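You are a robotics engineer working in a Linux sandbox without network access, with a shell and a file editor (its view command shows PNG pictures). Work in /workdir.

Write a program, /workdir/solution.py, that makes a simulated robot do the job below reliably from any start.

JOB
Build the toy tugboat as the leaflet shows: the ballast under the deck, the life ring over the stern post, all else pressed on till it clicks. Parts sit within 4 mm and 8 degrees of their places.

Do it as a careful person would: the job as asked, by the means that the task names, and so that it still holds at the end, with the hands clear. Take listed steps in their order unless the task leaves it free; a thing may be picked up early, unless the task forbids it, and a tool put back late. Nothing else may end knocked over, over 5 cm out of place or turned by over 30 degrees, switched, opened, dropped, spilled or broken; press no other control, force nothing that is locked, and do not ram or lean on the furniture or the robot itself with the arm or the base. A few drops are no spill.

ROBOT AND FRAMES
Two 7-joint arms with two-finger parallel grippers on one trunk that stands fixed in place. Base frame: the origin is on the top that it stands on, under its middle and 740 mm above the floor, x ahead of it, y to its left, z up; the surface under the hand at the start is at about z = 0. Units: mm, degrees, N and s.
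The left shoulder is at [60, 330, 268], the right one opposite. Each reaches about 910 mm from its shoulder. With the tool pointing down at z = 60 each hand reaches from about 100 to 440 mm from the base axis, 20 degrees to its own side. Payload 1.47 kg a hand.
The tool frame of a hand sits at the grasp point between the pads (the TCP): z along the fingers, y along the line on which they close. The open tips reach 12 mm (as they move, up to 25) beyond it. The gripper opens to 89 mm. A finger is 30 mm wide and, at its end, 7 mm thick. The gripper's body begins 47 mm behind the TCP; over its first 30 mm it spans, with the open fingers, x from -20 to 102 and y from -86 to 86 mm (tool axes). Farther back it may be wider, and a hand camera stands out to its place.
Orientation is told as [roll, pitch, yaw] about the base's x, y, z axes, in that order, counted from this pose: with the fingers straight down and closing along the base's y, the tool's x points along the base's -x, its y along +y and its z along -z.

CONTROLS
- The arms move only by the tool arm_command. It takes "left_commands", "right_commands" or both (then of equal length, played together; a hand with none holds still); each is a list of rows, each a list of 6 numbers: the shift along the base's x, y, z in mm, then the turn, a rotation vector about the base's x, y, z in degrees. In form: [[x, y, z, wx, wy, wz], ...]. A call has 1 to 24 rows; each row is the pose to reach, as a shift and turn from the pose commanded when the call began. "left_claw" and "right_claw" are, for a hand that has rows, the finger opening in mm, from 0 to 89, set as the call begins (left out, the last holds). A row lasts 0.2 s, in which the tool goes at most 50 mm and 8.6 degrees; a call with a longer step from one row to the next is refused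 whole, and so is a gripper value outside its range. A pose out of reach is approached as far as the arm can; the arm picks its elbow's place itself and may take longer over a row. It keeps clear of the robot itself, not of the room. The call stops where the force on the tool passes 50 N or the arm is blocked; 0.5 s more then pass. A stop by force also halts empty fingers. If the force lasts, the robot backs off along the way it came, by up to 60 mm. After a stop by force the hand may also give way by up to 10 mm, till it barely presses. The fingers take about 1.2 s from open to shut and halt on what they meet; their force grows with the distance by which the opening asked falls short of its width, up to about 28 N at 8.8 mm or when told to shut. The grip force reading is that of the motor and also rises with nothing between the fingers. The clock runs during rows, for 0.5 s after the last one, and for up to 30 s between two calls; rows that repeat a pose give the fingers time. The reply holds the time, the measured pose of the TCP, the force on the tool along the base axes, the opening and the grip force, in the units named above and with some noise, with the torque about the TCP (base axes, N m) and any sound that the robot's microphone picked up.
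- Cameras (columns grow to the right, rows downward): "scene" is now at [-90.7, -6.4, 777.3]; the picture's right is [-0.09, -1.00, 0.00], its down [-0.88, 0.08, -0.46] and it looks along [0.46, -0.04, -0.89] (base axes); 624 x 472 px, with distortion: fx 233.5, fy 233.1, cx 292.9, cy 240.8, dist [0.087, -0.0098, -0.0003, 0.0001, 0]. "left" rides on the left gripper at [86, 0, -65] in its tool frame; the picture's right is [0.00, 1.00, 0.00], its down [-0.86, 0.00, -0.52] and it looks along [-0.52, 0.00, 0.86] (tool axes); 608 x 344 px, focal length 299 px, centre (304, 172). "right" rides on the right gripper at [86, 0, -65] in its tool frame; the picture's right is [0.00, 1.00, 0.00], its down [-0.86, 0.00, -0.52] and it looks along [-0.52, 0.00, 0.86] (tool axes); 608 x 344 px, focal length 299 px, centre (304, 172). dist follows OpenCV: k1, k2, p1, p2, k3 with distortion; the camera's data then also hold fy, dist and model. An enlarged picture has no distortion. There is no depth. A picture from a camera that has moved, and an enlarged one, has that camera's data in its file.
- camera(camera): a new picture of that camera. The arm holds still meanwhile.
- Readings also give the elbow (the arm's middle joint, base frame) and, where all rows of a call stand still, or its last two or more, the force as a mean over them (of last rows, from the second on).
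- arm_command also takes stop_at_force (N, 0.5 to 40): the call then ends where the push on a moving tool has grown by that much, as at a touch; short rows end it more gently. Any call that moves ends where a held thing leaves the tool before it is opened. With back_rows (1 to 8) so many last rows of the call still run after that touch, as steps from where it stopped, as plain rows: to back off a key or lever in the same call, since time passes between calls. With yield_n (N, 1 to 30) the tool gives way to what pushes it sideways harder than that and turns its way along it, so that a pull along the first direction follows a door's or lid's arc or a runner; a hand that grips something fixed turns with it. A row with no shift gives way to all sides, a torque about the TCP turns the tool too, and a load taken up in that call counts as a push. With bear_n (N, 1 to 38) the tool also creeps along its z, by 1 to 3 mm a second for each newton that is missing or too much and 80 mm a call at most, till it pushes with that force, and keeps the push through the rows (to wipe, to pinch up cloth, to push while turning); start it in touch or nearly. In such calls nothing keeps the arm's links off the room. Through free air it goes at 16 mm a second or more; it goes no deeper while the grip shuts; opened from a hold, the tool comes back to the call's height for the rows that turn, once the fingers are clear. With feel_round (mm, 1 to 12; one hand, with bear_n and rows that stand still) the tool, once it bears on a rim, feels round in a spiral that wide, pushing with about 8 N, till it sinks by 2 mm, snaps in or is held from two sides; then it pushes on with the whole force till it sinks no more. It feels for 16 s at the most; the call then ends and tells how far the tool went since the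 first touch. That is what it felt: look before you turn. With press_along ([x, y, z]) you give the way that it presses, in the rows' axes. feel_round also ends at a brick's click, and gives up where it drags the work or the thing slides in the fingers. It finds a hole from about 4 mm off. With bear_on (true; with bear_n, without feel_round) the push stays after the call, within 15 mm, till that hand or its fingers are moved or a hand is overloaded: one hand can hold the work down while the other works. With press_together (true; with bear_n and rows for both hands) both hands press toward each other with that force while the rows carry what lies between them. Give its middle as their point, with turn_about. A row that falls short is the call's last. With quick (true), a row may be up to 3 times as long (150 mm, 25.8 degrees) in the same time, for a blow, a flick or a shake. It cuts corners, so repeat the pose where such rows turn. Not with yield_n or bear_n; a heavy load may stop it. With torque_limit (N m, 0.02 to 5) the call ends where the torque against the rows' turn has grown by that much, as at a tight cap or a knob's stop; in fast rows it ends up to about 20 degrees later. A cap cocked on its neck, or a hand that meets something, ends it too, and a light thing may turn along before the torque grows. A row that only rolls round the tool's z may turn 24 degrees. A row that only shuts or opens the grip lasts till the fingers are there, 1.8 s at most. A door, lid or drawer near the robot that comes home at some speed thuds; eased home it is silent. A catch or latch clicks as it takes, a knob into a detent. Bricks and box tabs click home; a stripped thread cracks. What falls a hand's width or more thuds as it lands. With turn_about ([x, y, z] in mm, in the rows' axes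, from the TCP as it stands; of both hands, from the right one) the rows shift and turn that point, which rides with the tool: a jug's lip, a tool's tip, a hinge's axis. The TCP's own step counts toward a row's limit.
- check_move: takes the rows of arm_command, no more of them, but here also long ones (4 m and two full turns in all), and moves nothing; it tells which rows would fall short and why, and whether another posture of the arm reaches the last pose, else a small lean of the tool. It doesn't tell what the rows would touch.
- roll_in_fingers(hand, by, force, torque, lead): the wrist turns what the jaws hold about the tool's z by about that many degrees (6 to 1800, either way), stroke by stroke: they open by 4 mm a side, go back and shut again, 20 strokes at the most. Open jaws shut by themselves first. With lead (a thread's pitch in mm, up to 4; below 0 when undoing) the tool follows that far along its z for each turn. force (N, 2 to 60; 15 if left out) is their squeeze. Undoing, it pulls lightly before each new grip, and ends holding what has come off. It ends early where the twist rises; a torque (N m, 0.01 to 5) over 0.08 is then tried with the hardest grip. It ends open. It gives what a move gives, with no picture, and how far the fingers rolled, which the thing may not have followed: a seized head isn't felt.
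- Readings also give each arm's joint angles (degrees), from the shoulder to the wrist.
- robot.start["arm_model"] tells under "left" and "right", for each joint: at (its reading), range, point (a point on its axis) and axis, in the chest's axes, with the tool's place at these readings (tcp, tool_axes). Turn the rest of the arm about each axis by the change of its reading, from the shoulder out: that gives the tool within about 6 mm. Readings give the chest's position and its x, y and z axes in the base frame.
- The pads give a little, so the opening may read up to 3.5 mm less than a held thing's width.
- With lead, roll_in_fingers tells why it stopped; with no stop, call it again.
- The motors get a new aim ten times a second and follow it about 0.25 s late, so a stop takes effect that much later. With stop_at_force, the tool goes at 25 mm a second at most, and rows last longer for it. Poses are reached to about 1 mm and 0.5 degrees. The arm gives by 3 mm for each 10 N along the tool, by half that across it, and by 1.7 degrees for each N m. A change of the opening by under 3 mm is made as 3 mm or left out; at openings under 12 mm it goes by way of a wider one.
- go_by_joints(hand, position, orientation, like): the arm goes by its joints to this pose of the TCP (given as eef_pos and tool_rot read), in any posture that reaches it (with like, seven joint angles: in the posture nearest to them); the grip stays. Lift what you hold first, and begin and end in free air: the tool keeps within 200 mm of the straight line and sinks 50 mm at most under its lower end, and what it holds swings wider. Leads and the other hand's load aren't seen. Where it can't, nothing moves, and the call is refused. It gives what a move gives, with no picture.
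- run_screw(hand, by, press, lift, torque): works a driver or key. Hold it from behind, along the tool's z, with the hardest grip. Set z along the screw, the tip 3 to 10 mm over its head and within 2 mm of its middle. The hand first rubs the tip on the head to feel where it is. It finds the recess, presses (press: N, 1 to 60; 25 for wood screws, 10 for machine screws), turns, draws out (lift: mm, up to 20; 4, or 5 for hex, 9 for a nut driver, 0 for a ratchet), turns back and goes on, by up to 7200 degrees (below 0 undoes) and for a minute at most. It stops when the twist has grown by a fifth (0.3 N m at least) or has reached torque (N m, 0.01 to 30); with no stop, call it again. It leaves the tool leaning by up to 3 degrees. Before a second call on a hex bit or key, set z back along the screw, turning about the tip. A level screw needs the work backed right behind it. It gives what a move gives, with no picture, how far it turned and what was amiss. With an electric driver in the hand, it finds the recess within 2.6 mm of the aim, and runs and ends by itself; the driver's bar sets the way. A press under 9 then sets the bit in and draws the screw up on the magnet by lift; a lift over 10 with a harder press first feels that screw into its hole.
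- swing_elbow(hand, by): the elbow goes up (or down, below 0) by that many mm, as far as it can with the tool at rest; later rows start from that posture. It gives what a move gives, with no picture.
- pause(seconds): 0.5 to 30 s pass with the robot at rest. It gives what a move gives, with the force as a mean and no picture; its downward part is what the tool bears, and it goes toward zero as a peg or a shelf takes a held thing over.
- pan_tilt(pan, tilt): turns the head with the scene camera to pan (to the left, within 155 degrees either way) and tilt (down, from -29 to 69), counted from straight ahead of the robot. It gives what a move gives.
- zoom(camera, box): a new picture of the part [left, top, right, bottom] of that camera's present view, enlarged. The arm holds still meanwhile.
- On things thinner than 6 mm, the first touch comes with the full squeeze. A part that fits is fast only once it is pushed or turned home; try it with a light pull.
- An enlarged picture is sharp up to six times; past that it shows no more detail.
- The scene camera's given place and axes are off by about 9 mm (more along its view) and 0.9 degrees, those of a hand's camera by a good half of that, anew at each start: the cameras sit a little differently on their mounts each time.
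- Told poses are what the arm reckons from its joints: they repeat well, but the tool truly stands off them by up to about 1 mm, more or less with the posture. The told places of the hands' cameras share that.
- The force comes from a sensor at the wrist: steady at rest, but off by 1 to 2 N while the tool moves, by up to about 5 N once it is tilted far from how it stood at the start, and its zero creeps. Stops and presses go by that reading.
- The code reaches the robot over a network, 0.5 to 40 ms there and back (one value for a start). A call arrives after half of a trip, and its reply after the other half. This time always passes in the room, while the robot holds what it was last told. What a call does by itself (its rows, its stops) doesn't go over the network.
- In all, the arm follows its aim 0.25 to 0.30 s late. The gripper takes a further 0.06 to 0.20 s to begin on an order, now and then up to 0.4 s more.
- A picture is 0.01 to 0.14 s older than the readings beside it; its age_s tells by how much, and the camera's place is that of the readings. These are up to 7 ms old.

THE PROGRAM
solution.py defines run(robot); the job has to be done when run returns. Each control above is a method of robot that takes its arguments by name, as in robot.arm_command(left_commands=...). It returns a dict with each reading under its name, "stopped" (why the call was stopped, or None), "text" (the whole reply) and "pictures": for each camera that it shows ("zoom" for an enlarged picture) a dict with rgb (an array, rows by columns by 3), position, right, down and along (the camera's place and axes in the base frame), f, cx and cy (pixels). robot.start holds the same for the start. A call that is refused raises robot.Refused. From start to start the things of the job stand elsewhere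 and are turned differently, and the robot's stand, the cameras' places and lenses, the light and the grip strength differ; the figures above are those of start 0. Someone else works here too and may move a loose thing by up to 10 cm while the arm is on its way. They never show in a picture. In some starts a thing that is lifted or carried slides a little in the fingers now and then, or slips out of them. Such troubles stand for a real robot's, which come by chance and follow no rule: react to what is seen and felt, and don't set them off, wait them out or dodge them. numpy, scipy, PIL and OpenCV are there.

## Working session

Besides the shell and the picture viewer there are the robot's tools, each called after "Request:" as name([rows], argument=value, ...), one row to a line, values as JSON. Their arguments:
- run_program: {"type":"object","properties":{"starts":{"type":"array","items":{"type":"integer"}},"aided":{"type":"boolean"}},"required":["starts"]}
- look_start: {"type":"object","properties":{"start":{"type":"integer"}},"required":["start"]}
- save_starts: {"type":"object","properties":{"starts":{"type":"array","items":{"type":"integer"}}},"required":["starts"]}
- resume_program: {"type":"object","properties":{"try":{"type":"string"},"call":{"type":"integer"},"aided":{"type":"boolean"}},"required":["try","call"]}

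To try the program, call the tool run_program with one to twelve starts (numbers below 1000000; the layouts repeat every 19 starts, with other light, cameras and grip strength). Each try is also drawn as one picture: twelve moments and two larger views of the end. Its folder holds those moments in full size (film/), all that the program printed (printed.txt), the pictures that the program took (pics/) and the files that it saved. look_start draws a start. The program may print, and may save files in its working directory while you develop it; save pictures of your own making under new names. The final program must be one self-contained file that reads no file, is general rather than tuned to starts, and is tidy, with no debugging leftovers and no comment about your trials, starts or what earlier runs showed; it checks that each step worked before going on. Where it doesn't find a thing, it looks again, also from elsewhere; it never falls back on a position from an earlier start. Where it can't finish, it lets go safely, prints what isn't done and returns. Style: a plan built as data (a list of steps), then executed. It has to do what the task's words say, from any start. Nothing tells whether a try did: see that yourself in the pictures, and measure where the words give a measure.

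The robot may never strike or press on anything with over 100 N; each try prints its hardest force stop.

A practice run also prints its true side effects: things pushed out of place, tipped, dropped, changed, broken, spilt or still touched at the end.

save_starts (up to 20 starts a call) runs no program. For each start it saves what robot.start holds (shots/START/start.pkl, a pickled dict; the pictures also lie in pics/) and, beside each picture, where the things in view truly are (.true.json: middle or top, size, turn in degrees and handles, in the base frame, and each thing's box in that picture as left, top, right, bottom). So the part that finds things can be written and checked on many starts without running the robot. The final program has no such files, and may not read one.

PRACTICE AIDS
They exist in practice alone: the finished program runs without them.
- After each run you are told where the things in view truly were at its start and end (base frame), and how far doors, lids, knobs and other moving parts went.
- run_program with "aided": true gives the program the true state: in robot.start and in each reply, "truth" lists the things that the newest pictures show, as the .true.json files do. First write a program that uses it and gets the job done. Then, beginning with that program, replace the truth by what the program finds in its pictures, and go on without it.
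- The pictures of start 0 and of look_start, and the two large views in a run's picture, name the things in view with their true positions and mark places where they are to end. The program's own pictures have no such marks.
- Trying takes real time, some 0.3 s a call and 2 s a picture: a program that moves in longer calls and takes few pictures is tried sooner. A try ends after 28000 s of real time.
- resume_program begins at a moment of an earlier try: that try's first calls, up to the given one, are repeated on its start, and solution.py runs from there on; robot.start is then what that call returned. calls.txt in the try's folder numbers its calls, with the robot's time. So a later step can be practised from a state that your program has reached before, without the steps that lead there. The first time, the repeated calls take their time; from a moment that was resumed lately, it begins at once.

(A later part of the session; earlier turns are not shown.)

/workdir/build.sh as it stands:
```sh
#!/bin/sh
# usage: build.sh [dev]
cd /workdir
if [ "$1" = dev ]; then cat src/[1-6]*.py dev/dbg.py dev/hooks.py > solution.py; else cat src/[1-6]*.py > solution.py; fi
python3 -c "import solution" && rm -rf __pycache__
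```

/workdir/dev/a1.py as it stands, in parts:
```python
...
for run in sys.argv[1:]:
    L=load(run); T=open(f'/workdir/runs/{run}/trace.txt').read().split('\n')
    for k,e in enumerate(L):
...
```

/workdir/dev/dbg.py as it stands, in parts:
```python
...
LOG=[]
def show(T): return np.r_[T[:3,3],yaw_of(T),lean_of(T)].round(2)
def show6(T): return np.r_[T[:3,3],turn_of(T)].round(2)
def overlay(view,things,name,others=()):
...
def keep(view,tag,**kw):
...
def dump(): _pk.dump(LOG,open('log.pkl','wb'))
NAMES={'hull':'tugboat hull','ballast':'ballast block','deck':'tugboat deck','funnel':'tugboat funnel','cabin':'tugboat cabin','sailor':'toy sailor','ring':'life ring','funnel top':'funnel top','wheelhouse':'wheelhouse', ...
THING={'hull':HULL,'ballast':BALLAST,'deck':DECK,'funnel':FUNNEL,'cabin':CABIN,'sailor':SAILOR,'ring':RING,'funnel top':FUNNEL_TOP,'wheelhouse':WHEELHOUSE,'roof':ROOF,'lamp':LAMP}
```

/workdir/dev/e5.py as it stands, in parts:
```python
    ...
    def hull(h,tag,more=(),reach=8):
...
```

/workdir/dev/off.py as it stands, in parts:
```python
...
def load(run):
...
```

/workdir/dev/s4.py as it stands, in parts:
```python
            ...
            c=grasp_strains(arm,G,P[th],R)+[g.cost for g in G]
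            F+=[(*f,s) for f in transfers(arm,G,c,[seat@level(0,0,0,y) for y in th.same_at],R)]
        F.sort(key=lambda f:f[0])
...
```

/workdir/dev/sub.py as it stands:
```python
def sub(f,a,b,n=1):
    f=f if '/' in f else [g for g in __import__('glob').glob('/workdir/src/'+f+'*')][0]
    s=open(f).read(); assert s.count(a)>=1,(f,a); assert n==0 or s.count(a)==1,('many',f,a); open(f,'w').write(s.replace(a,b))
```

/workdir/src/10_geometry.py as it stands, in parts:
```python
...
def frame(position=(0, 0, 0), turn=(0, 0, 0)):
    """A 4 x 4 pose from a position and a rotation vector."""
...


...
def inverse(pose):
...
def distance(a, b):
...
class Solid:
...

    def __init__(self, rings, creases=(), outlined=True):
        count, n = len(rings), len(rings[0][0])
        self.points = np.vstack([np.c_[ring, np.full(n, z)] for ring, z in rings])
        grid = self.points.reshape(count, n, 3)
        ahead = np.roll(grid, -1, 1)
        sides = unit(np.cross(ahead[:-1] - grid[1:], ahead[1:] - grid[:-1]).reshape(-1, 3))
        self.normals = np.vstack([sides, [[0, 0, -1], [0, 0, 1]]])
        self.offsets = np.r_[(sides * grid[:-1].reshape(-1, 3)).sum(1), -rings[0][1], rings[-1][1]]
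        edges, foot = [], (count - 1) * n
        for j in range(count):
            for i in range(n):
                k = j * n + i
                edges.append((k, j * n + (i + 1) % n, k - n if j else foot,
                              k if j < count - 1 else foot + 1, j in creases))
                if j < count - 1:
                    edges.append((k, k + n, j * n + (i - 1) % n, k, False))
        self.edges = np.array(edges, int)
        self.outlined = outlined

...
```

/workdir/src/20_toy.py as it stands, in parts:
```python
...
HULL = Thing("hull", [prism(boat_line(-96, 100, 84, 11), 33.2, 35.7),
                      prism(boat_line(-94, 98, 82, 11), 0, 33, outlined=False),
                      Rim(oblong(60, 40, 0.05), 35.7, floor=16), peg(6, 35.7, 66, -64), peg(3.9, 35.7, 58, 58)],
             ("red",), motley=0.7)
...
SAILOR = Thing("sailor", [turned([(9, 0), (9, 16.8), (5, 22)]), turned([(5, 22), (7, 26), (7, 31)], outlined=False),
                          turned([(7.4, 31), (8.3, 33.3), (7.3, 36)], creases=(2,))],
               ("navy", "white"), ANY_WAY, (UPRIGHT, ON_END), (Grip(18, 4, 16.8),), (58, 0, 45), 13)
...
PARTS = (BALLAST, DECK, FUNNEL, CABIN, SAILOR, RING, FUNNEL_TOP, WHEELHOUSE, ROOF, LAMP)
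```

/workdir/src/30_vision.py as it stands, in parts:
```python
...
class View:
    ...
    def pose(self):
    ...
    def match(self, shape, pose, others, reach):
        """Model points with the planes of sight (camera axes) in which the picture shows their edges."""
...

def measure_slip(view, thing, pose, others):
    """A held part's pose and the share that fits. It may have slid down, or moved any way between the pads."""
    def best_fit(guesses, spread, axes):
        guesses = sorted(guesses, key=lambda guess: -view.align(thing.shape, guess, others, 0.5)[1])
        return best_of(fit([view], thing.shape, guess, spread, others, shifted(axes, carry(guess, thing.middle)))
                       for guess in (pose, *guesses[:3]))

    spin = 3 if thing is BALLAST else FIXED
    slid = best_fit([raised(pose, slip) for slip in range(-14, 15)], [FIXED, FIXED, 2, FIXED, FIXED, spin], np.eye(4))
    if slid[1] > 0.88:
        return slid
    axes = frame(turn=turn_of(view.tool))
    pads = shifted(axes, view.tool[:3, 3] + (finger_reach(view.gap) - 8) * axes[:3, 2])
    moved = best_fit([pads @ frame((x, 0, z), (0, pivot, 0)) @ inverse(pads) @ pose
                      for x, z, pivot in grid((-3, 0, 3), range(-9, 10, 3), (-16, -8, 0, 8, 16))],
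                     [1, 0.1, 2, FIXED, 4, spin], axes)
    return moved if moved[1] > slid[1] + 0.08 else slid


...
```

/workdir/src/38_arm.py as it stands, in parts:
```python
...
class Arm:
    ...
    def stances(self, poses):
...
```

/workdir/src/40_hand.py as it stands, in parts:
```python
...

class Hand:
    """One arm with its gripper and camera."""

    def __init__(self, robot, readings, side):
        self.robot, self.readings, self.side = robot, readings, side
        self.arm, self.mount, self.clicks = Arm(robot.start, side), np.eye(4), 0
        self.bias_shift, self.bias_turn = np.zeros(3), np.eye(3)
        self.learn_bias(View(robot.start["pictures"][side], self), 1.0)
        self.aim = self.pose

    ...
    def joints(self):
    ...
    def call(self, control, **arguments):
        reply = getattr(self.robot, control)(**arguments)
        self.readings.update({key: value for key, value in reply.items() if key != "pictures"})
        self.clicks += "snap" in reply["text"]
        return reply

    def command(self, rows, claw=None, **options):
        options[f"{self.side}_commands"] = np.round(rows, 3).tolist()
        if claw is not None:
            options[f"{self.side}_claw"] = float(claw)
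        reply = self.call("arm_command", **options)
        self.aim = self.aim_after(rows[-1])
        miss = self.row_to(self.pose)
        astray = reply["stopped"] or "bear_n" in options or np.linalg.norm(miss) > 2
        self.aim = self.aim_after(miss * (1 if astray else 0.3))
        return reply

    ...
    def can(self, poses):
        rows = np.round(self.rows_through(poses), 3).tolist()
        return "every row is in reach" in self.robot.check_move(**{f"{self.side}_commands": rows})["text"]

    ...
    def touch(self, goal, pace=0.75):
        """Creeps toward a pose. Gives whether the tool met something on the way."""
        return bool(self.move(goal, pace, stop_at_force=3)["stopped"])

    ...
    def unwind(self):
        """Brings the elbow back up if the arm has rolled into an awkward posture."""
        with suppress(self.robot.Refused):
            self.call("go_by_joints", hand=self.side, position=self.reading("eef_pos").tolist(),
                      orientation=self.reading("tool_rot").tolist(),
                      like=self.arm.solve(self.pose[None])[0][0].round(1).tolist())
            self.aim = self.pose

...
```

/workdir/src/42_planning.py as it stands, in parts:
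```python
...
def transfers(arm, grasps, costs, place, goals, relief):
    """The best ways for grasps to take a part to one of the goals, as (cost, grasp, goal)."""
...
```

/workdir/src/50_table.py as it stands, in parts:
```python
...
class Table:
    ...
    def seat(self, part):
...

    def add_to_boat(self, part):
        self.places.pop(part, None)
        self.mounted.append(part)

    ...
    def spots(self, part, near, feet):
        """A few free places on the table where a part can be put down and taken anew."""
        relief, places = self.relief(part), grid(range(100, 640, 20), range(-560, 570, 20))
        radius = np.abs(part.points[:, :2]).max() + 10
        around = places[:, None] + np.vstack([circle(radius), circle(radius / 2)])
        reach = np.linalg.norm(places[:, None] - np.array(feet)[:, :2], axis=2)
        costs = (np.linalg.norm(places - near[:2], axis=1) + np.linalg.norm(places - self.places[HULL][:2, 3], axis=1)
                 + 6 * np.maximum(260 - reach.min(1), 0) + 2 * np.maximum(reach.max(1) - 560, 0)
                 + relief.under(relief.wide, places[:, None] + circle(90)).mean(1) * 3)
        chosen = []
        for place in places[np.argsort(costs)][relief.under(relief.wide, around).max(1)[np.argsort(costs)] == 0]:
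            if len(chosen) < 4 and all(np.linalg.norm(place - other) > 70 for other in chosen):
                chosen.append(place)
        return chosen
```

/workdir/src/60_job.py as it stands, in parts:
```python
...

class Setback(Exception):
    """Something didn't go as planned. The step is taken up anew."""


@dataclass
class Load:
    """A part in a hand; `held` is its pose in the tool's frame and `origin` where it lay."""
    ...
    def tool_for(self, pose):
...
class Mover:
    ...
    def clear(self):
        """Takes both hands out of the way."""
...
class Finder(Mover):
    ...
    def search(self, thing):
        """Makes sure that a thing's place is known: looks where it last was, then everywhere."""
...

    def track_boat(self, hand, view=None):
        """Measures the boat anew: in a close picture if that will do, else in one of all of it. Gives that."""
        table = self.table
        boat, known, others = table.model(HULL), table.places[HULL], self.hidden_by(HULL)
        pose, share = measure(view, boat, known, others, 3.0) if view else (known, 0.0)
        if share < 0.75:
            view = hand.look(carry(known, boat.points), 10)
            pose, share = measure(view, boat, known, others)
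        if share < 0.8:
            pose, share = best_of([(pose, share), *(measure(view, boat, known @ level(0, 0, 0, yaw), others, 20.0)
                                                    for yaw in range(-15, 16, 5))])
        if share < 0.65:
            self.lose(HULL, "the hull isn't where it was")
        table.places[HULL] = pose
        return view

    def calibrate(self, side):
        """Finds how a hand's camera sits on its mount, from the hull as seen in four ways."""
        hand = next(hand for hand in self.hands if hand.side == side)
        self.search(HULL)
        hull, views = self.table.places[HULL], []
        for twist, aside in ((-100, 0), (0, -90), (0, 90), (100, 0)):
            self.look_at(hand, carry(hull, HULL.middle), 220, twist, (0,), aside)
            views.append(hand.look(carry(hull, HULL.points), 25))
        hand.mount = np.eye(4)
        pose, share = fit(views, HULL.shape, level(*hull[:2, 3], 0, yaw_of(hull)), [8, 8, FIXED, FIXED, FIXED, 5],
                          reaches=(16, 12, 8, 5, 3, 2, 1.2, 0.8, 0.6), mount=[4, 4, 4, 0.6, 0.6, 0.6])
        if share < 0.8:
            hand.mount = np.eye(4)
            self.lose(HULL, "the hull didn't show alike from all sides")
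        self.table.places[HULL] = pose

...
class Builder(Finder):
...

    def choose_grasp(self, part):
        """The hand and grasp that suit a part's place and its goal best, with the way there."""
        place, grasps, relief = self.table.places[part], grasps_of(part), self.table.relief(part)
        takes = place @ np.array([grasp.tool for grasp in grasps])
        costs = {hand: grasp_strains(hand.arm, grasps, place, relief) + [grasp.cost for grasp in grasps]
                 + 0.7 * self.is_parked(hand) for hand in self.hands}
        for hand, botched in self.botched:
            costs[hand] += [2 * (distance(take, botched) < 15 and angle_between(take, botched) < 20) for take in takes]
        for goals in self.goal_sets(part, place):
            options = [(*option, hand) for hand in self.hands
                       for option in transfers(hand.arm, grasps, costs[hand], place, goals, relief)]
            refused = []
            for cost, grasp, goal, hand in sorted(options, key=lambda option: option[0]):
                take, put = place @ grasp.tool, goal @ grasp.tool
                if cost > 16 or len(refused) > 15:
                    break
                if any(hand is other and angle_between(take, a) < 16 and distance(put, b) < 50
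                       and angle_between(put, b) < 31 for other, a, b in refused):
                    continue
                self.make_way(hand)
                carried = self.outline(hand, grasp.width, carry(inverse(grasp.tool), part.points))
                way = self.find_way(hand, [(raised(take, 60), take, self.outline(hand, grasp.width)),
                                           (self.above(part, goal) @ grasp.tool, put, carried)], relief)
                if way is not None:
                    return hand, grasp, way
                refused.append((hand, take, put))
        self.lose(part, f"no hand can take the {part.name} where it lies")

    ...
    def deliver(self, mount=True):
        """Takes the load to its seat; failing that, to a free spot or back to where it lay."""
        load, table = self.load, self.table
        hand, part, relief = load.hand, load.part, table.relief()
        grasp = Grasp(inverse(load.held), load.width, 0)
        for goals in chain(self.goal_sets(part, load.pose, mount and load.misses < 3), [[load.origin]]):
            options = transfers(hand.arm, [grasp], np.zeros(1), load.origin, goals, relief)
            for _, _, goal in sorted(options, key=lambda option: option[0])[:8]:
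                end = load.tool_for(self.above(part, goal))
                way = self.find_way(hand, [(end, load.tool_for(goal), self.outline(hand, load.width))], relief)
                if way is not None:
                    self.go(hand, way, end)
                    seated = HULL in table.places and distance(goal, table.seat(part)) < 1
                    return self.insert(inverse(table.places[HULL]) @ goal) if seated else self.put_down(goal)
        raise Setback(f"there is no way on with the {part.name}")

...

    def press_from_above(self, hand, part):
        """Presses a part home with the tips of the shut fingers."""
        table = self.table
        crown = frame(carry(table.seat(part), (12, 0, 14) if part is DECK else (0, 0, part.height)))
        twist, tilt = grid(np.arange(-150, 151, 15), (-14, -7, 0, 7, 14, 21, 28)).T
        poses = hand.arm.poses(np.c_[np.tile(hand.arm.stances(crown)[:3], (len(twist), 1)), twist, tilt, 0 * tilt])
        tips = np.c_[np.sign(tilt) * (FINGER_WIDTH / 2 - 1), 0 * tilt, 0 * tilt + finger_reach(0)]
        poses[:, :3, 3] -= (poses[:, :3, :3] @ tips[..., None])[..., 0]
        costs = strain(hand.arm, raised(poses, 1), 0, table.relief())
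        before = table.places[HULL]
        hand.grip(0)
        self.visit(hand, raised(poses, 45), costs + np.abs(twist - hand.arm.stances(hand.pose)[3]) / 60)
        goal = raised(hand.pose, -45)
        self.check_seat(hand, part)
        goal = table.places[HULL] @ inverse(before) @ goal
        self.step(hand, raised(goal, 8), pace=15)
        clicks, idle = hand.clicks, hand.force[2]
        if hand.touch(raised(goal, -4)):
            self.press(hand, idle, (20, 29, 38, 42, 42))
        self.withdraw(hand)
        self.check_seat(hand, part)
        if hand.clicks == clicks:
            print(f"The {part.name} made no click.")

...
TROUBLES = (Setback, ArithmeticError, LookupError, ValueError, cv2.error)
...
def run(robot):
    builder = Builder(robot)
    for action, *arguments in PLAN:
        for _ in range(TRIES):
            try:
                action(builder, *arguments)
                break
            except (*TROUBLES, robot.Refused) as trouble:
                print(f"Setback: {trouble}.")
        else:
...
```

```bash
cd /workdir && cat > /tmp/ed.py <<'E'
exec(open('dev/sub.py').read())
sub('60','''class Setback(Exception):
    """Something didn't go as planned. The step is taken up anew."""


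''','')
sub('40','''class Hand:
''','''class Setback(Exception):
    """Something didn't go as planned. The step is taken up anew."""


class Hand:
''')
sub('40','''        reply = getattr(self.robot, control)(**arguments)
''','''        try:
            reply = getattr(self.robot, control)(**arguments)
        except self.robot.Refused as refusal:
            raise Setback(f"the robot refused {control}: {refusal}") from refusal
''')
sub('40','with suppress(self.robot.Refused):','with suppress(Setback):')
sub('40','''in self.robot.check_move(**{f"{self.side}_commands": rows})["text"]''','''in self.call("check_move", **{f"{self.side}_commands": rows})["text"]''')
sub('60','except (*TROUBLES, robot.Refused) as trouble','except TROUBLES as trouble')
sub('50','''        costs = (np.linalg.norm(places - near[:2], axis=1) + np.linalg.norm(places - self.places[HULL][:2, 3], axis=1)
''','''        hull = self.places.get(HULL, frame(near))
        costs = (np.linalg.norm(places - near[:2], axis=1) + np.linalg.norm(places - hull[:2, 3], axis=1)
''')
sub('/workdir/dev/s4.py','transfers(arm,G,c,[seat','transfers(arm,G,c,P[th],[seat')
E
python3 /tmp/ed.py
cat > dev/hooks.py <<'E'

# ---- development hooks
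import time as _t, functools as _ft, traceback as _tb, sys as _sys
_J=[None]; _N=[0]; _T0=_t.time()
def _clock(): return _J[0].hands[0].readings['clock'] if _J[0] else 0
def say(*a):
    with open('trace.txt','a') as f: _print(f'[{_clock():6.1f} #{_N[0]}]',*a,file=f)
import builtins as _b
_print=_b.print
def print(*a):
    say('PRINT',*a)
    e=_sys.exc_info()[1]
    if e is not None and not isinstance(e,Setback): say('BUG',_tb.format_exc())
    if not str(a[0]).startswith('Setback'): _print(f'[{_clock():.0f} #{_N[0]}]',*a)
def _wrap(owner,name,after=None,before=None):
    f=owner[name] if isinstance(owner,dict) else getattr(owner,name)
    @_ft.wraps(f)
    def g(*a,**k):
        if before: before(*a,**k)
        r=f(*a,**k)
        if after: after(r,*a,**k)
        return r
    if isinstance(owner,dict): owner[name]=g
    else: setattr(owner,name,g)
_wrap(Builder,'__init__',lambda r,s,robot:_J.__setitem__(0,s))
def _count(*a,**k): _N[0]+=1
def _called(r,h,control,**k):
    if control=='check_move':
        if 'every row is in reach' not in r['text']: say('    cannot',h.side,len(k[h.side+'_commands']),r['text'][:170].replace('\n',' '))
        return
    ex=[l for l in r['text'].split('\n') if l.startswith(('heard','stopped','the ')) and 'as much as was asked' not in l and control in('arm_command','pause','go_by_joints')]
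    if 'bear_n' in k or ('stop_at_force' in k and (r['stopped'] or k['stop_at_force']==10)) or ex or r.get('stopped'):
        say('   ',h.side,{a:round(b) for a,b in k.items() if a in('bear_n','stop_at_force')},('stop' if 'stop_at_force' in k else r['stopped']) if r['stopped'] else '',h.pose[:3,3].round(1),'F',h.force,'gap',h.gap,[e[:150] for e in ex])
    if 'truth' in r:
        for t in r['truth']: TRUE[t['name']]=t
TRUE={}
_wrap(Hand,'call',_called,_count)
def _pic(view,things,tag,**kw):
    overlay(view,[(t.shape,p) for t,p in things],f'{_N[0]:03d}_{tag}'.replace(' ','_'))
    keep(view,tag,n=_N[0],things=[(t.name,p) for t,p in things],mounted=[p.name for p in _J[0].table.mounted],**kw)
def _true(th):
    t=TRUE.get(NAMES[[k for k in THING if THING[k] is th][0]]); return (t['centre'],t['yaw'],t['tilt']) if t else ''
_M=[]
_wrap(globals(),'measure',lambda r,view,thing,*a,**k:_M.append((view,thing,*r)))
_wrap(globals(),'measure_slip',lambda r,view,thing,pose,o:(say('  slip',thing.name,show6(inverse(pose)@r[0]),round(r[1],2)),_pic(view,[(thing,r[0])],'slip '+thing.name,before=pose)))
_wrap(globals(),'gaze',lambda r,view,pose,o:(say('  gaze',r,_true(SAILOR)),_pic(view,[(SAILOR,pose)],'gaze')))
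_F=[]
_wrap(globals(),'fit',lambda r,views,*a,**k:_F.append((views,*r)))
def _report(name,text):
    f=getattr(Builder,name)
    @_ft.wraps(f)
    def g(self,*a,**k):
        m=len(_M); _F.clear()
        try: return f(self,*a,**k)
        finally:
            try: text(_M[m:],self,*a,**k)
            except Exception as e: say('hook',name,repr(e))
    setattr(Builder,name,g)
def _located(M,j,hand,thing):
    M=[m for m in M if m[1] is thing]; v,_,p,q=max(M,key=lambda m:m[3]); say('  locate',thing.name,show(p),round(q,2),_true(thing)); _pic(v,[(thing,p)],'locate '+thing.name)
_report('locate',_located)
def _tracked(M,j,hand,view=None):
    v,b,p,q=max([m for m in M if m[0] is M[-1][0]],key=lambda m:m[3]); say('  hull',show(p)[[0,1,3]],[round(float(m[3]),2) for m in M][:3],_true(HULL)); _pic(v,[(b,p)],'hull')
_report('track_boat',_tracked)
def _seat(M,j,hand,part):
    v,t,p,q=M[-1]; say('  seat',t.name,show6(inverse(j.table.seat(part))@p),round(q,2),_true(part)); _pic(v,[(t,p)],'seat '+part.name)
_report('check_seat',_seat)
def _cal(M,j,side):
    V,p,q=_F[-1]; say('calibrate',side,show(p),round(q,2),show6(V[0].hand.mount),_true(HULL))
    for v in V: keep(v,'cal')
_report('calibrate',_cal)
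def _fetched(M,j,part):
    M=[m for m in M if m[1] is part]
    if M: v,_,p,q=M[-1]; say('  held' if j.load else '  not held',part.name,show(p)[[0,1,3]],[round(float(m[3]),2) for m in M[-2:]],'gap',v.gap); _pic(v,[(part,p)],'held '+part.name)
_report('fetch',_fetched)
def _insp(M,j):
    say('inspect',[(m[1].name,round(float(m[3]),2),round(distance(m[2],j.table.seat(m[1])),1)) for m in M if m[1] in PARTS])
_report('inspect',_insp)
_wrap(Builder,'choose_grasp',lambda r,j,part:say('==',part.name,r[0].side,r[0].arm.stances(j.table.places[part]@r[1].tool).round(),'w',r[1].width,'top',r[2][:,2,3].max().round()))
_wrap(Builder,'insert',before=lambda j,on:say('  insert',j.load.part.name,j.load.hand.arm.stances(j.load.tool_for(j.table.places[HULL]@on)).round(),j.load.hand.joints.round()))
_wrap(Builder,'offset',lambda r,j,on:say('  offset',j.load.part.name,np.r_[r[:2]@j.load.hand.pose[:2,:2],r[2]].round(1)))
_wrap(Builder,'go',lambda r,j,h,*a,**k:say('      at',h.side,h.arm.stances(h.pose).round(),h.joints.round()))
_wrap(Builder,'put_down',before=lambda j,goal:say('  put down',show(goal)))
_wrap(Builder,'press_from_above',before=lambda j,h,p:say('  top press',p.name))
_wrap(Hand,'unwind',lambda r,h:say('  unwound',h.side,h.joints.round()))
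_wrap(Table,'add_to_boat',lambda r,t,p:say('MOUNTED',p.name))
_wrap(Table,'notice',lambda r,t,*a,**k:_noticed(t),lambda t,*a,**k:_P.update(old=dict(t.places)))
_P={}
def _noticed(t):
    new=[(k.name,show(p).round()) for k,p in t.places.items() if _P['old'].get(k) is not p]
    if new: say('  notice',*[f'{n}{p}' for n,p in new])
_wrap(Sight,'__init__',lambda r,s,v:keep(v,'sight',n=_N[0]))
PLAN=[(getattr(Builder,a.__name__),*r) for a,*r in PLAN]
_run=run
def run(robot):
    try: _run(robot)
    except Exception: print(_tb.format_exc())
    finally:
        say('end, real',round(_t.time()-_T0)); 
        for e in LOG: e['rgb']=cv2.imencode('.png',e['rgb'])[1]
        dump()
E
cat > dev/sum.py <<'E'
import sys,re,glob,os
for d in sorted(glob.glob(f'/workdir/runs/{sys.argv[1]}*'),key=lambda s:int(s.split('start')[1])):
    if not os.path.exists(d+'/trace.txt'): continue
    T=open(d+'/trace.txt').read().split('\n'); o=[]; cur=''
    for l in T:
        m=re.match(r'\[\s*([\d.]+) #(\d+)\]\s*(.*)',l)
        if not m: continue
        t,n,s=m.groups()
        if s.startswith('=='): cur+=re.search(r' (left|right) ',s).group(1)[0].upper()
        elif "'stop_at_force': 10" in s: cur+='~'
        elif 'bear_n' in s and int(re.search(r"n': (\d+)",s).group(1))>9: cur+='b'
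        elif s.startswith('put down'): cur+='D'
        elif s.startswith('top press'): cur+='T'
        elif s.startswith('unwound'): cur+='U'
        elif s.startswith('gaze'): cur+='g'
        elif s.startswith('slip'):
            z=float(re.search(r'\[(.*?)\]',s).group(1).split()[2])
            if abs(z)>1.5: cur+=f'({z:.0f})'
        elif s.startswith('MOUNTED'): o.append(s[8:].replace('funnel top','ftop')[:4]+':'+cur); cur=''
        elif s.startswith('PRINT') and 'is built' not in s: cur+=f'<#{n} '+s[6:].replace('Setback: ','').replace('the ','')[:60]+'>'
        elif s.startswith(('BUG','hook')): cur+=f'<#{n} {s[:30]}>'
        if 'snap' in s: cur+='!'
        if 'thud' in s: cur+='*'
    print(os.path.basename(d),f'{t}s',' '.join(o),cur)
E
./build.sh dev && python3 dev/s4.py 19 20 21 23 24 29 32 33 34 35 36 37
```

```text
19  ball:l8.5/18,59,t28/139 deck:r1.8/29,32,t0/123 funn:r4.0/-1,1,t21/150 cabi:l1.9/-21,-16,t0/134 sail:l-0.0/0,-14,t0/138 life:r4.0/7,13,t0/133 funn:r5.6/-32,1,t21/158 whee:r2.5/99,35,t0/143 roof:r1.4/116,35,t0/160 lamp:r3.5/7,5,t14/176 4
20  ball:l9.1/121,-162,t28/139 deck:l3.1/-140,-74,t0/123 funn:l0.0/-4,-2,t0/151 cabi:r0.5/-13,28,t0/134 sail:l0.2/-6,-63,t0/129 life:l1.8/5,-67,t0/135 funn:l0.0/-7,-2,t0/154 whee:r0.6/-16,28,t0/143 roof:l0.5/-62,-70,t0/160 lamp:l1.4/18,5,t7/175 4
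21  ball:l8.3/5,-12,t14/138 deck:l3.2/-74,80,t0/123 funn:r2.1/-7,-2,t7/151 cabi:r0.4/52,-55,t0/134 sail:r1.7/-1,-49,t0/129 life:l6.0/2,73,t14/138 funn:r4.5/10,-2,t21/158 whee:l2.2/-27,-103,t0/143 roof:r4.6/86,-55,t7/162 lamp:r5.2/-6,5,t28/177 3
23  ball:l8.6/30,79,t28/139 deck:l2.1/-58,-11,t0/123 funn:r4.6/1,4,t21/150 cabi:l2.1/-13,-10,t0/134 sail:l0.5/-1,-9,t0/138 life:l4.5/5,-12,t7/136 funn:r5.9/-28,4,t21/158 whee:r2.9/101,39,t0/143 roof:r1.6/119,39,t0/160 lamp:r3.5/-4,-6,t14/176 3
24  ball:l1.9/-54,64,t0/135 deck:l4.6/46,-25,t7/125 funn:r0.0/6,-3,t0/151 cabi:l0.4/-76,-27,t0/143 sail:l0.0/1,-31,t0/129 life:l1.6/-4,-7,t0/135 funn:r0.0/1,-3,t0/154 whee:r0.2/-16,53,t0/148 roof:l0.3/-58,-27,t0/160 lamp:l0.1/39,3,t0/173 3
29  ball:l6.9/32,43,t14/138 deck:r1.5/23,3,t0/123 funn:r5.3/5,3,t21/150 cabi:l3.4/-8,-46,t0/134 sail:l0.7/12,-42,t0/134 life:r1.8/1,3,t0/133 funn:r6.0/-22,3,t21/158 whee:r3.3/105,3,t0/143 roof:r3.2/122,3,t0/160 lamp:r3.5/1,3,t14/176 3
32  ball:l1.9/-57,-57,t0/135 deck:l1.6/43,32,t0/123 funn:l0.0/5,0,t0/151 cabi:r0.3/-10,-55,t0/134 sail:l0.1/-1,40,t0/129 life:l1.6/-7,13,t0/133 funn:l0.0/1,0,t0/154 whee:r0.3/-12,-55,t0/143 roof:r0.4/-16,-55,t0/160 lamp:l0.0/25,4,t0/173 4
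33  ball:l8.4/18,-5,t28/139 deck:l2.3/-66,-96,t0/123 funn:r4.9/-5,-1,t21/150 cabi:l3.1/-11,-93,t0/136 sail:r0.2/1,-62,t0/129 life:l4.8/-4,77,t14/136 funn:r6.7/-2,-1,t28/158 whee:l4.5/-10,-93,t0/143 roof:r2.6/116,-53,t0/160 lamp:r4.0/-6,7,t21/177 4
34  ball:l3.4/-38,-23,t0/135 deck:l3.4/70,64,t0/123 funn:l0.0/2,-0,t0/151 cabi:r1.2/45,-37,t0/134 sail:l4.9/-5,68,t14/132 life:l3.6/-7,53,t7/136 funn:l0.0/6,-0,t0/154 whee:r1.2/54,-37,t0/143 roof:r1.3/65,-37,t0/160 lamp:l0.5/-6,-5,t0/173 5
35  ball:l7.0/-24,59,t28/139 deck:l4.0/-105,-47,t0/123 funn:r0.0/1,0,t0/151 cabi:r0.1/44,0,t0/134 sail:l9.4/130,-23,t-28/133 life:l10.9/0,124,t21/139 funn:l1.3/-4,-5,t0/154 whee:l0.2/-27,-44,t0/143 roof:l0.9/-24,-44,t0/160 lamp:r3.9/-2,0,t14/176 4
36  ball:l7.5/-49,-11,t14/138 deck:l4.9/-115,-104,t0/123 funn:l0.0/-4,-4,t0/151 cabi:r0.6/40,-46,t0/134 sail:l10.2/128,-87,t-28/133 life:l7.0/0,65,t14/138 funn:r2.8/5,-13,t14/157 whee:r0.7/50,-46,t0/143 roof:l2.5/-22,-98,t0/160 lamp:r5.3/6,14,t21/177 4
37  ball:l5.7/15,-23,t7/137 deck:l2.0/-69,68,t0/123 funn:r2.4/2,6,t14/150 cabi:r0.7/-99,-47,t0/134 sail:r0.1/5,-41,t0/129 life:r1.8/3,-45,t0/135 funn:r3.1/-5,6,t14/157 whee:r0.6/-83,-47,t0/143 roof:r0.4/-68,-47,t0/160 lamp:r2.3/1,-2,t7/175 4
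```

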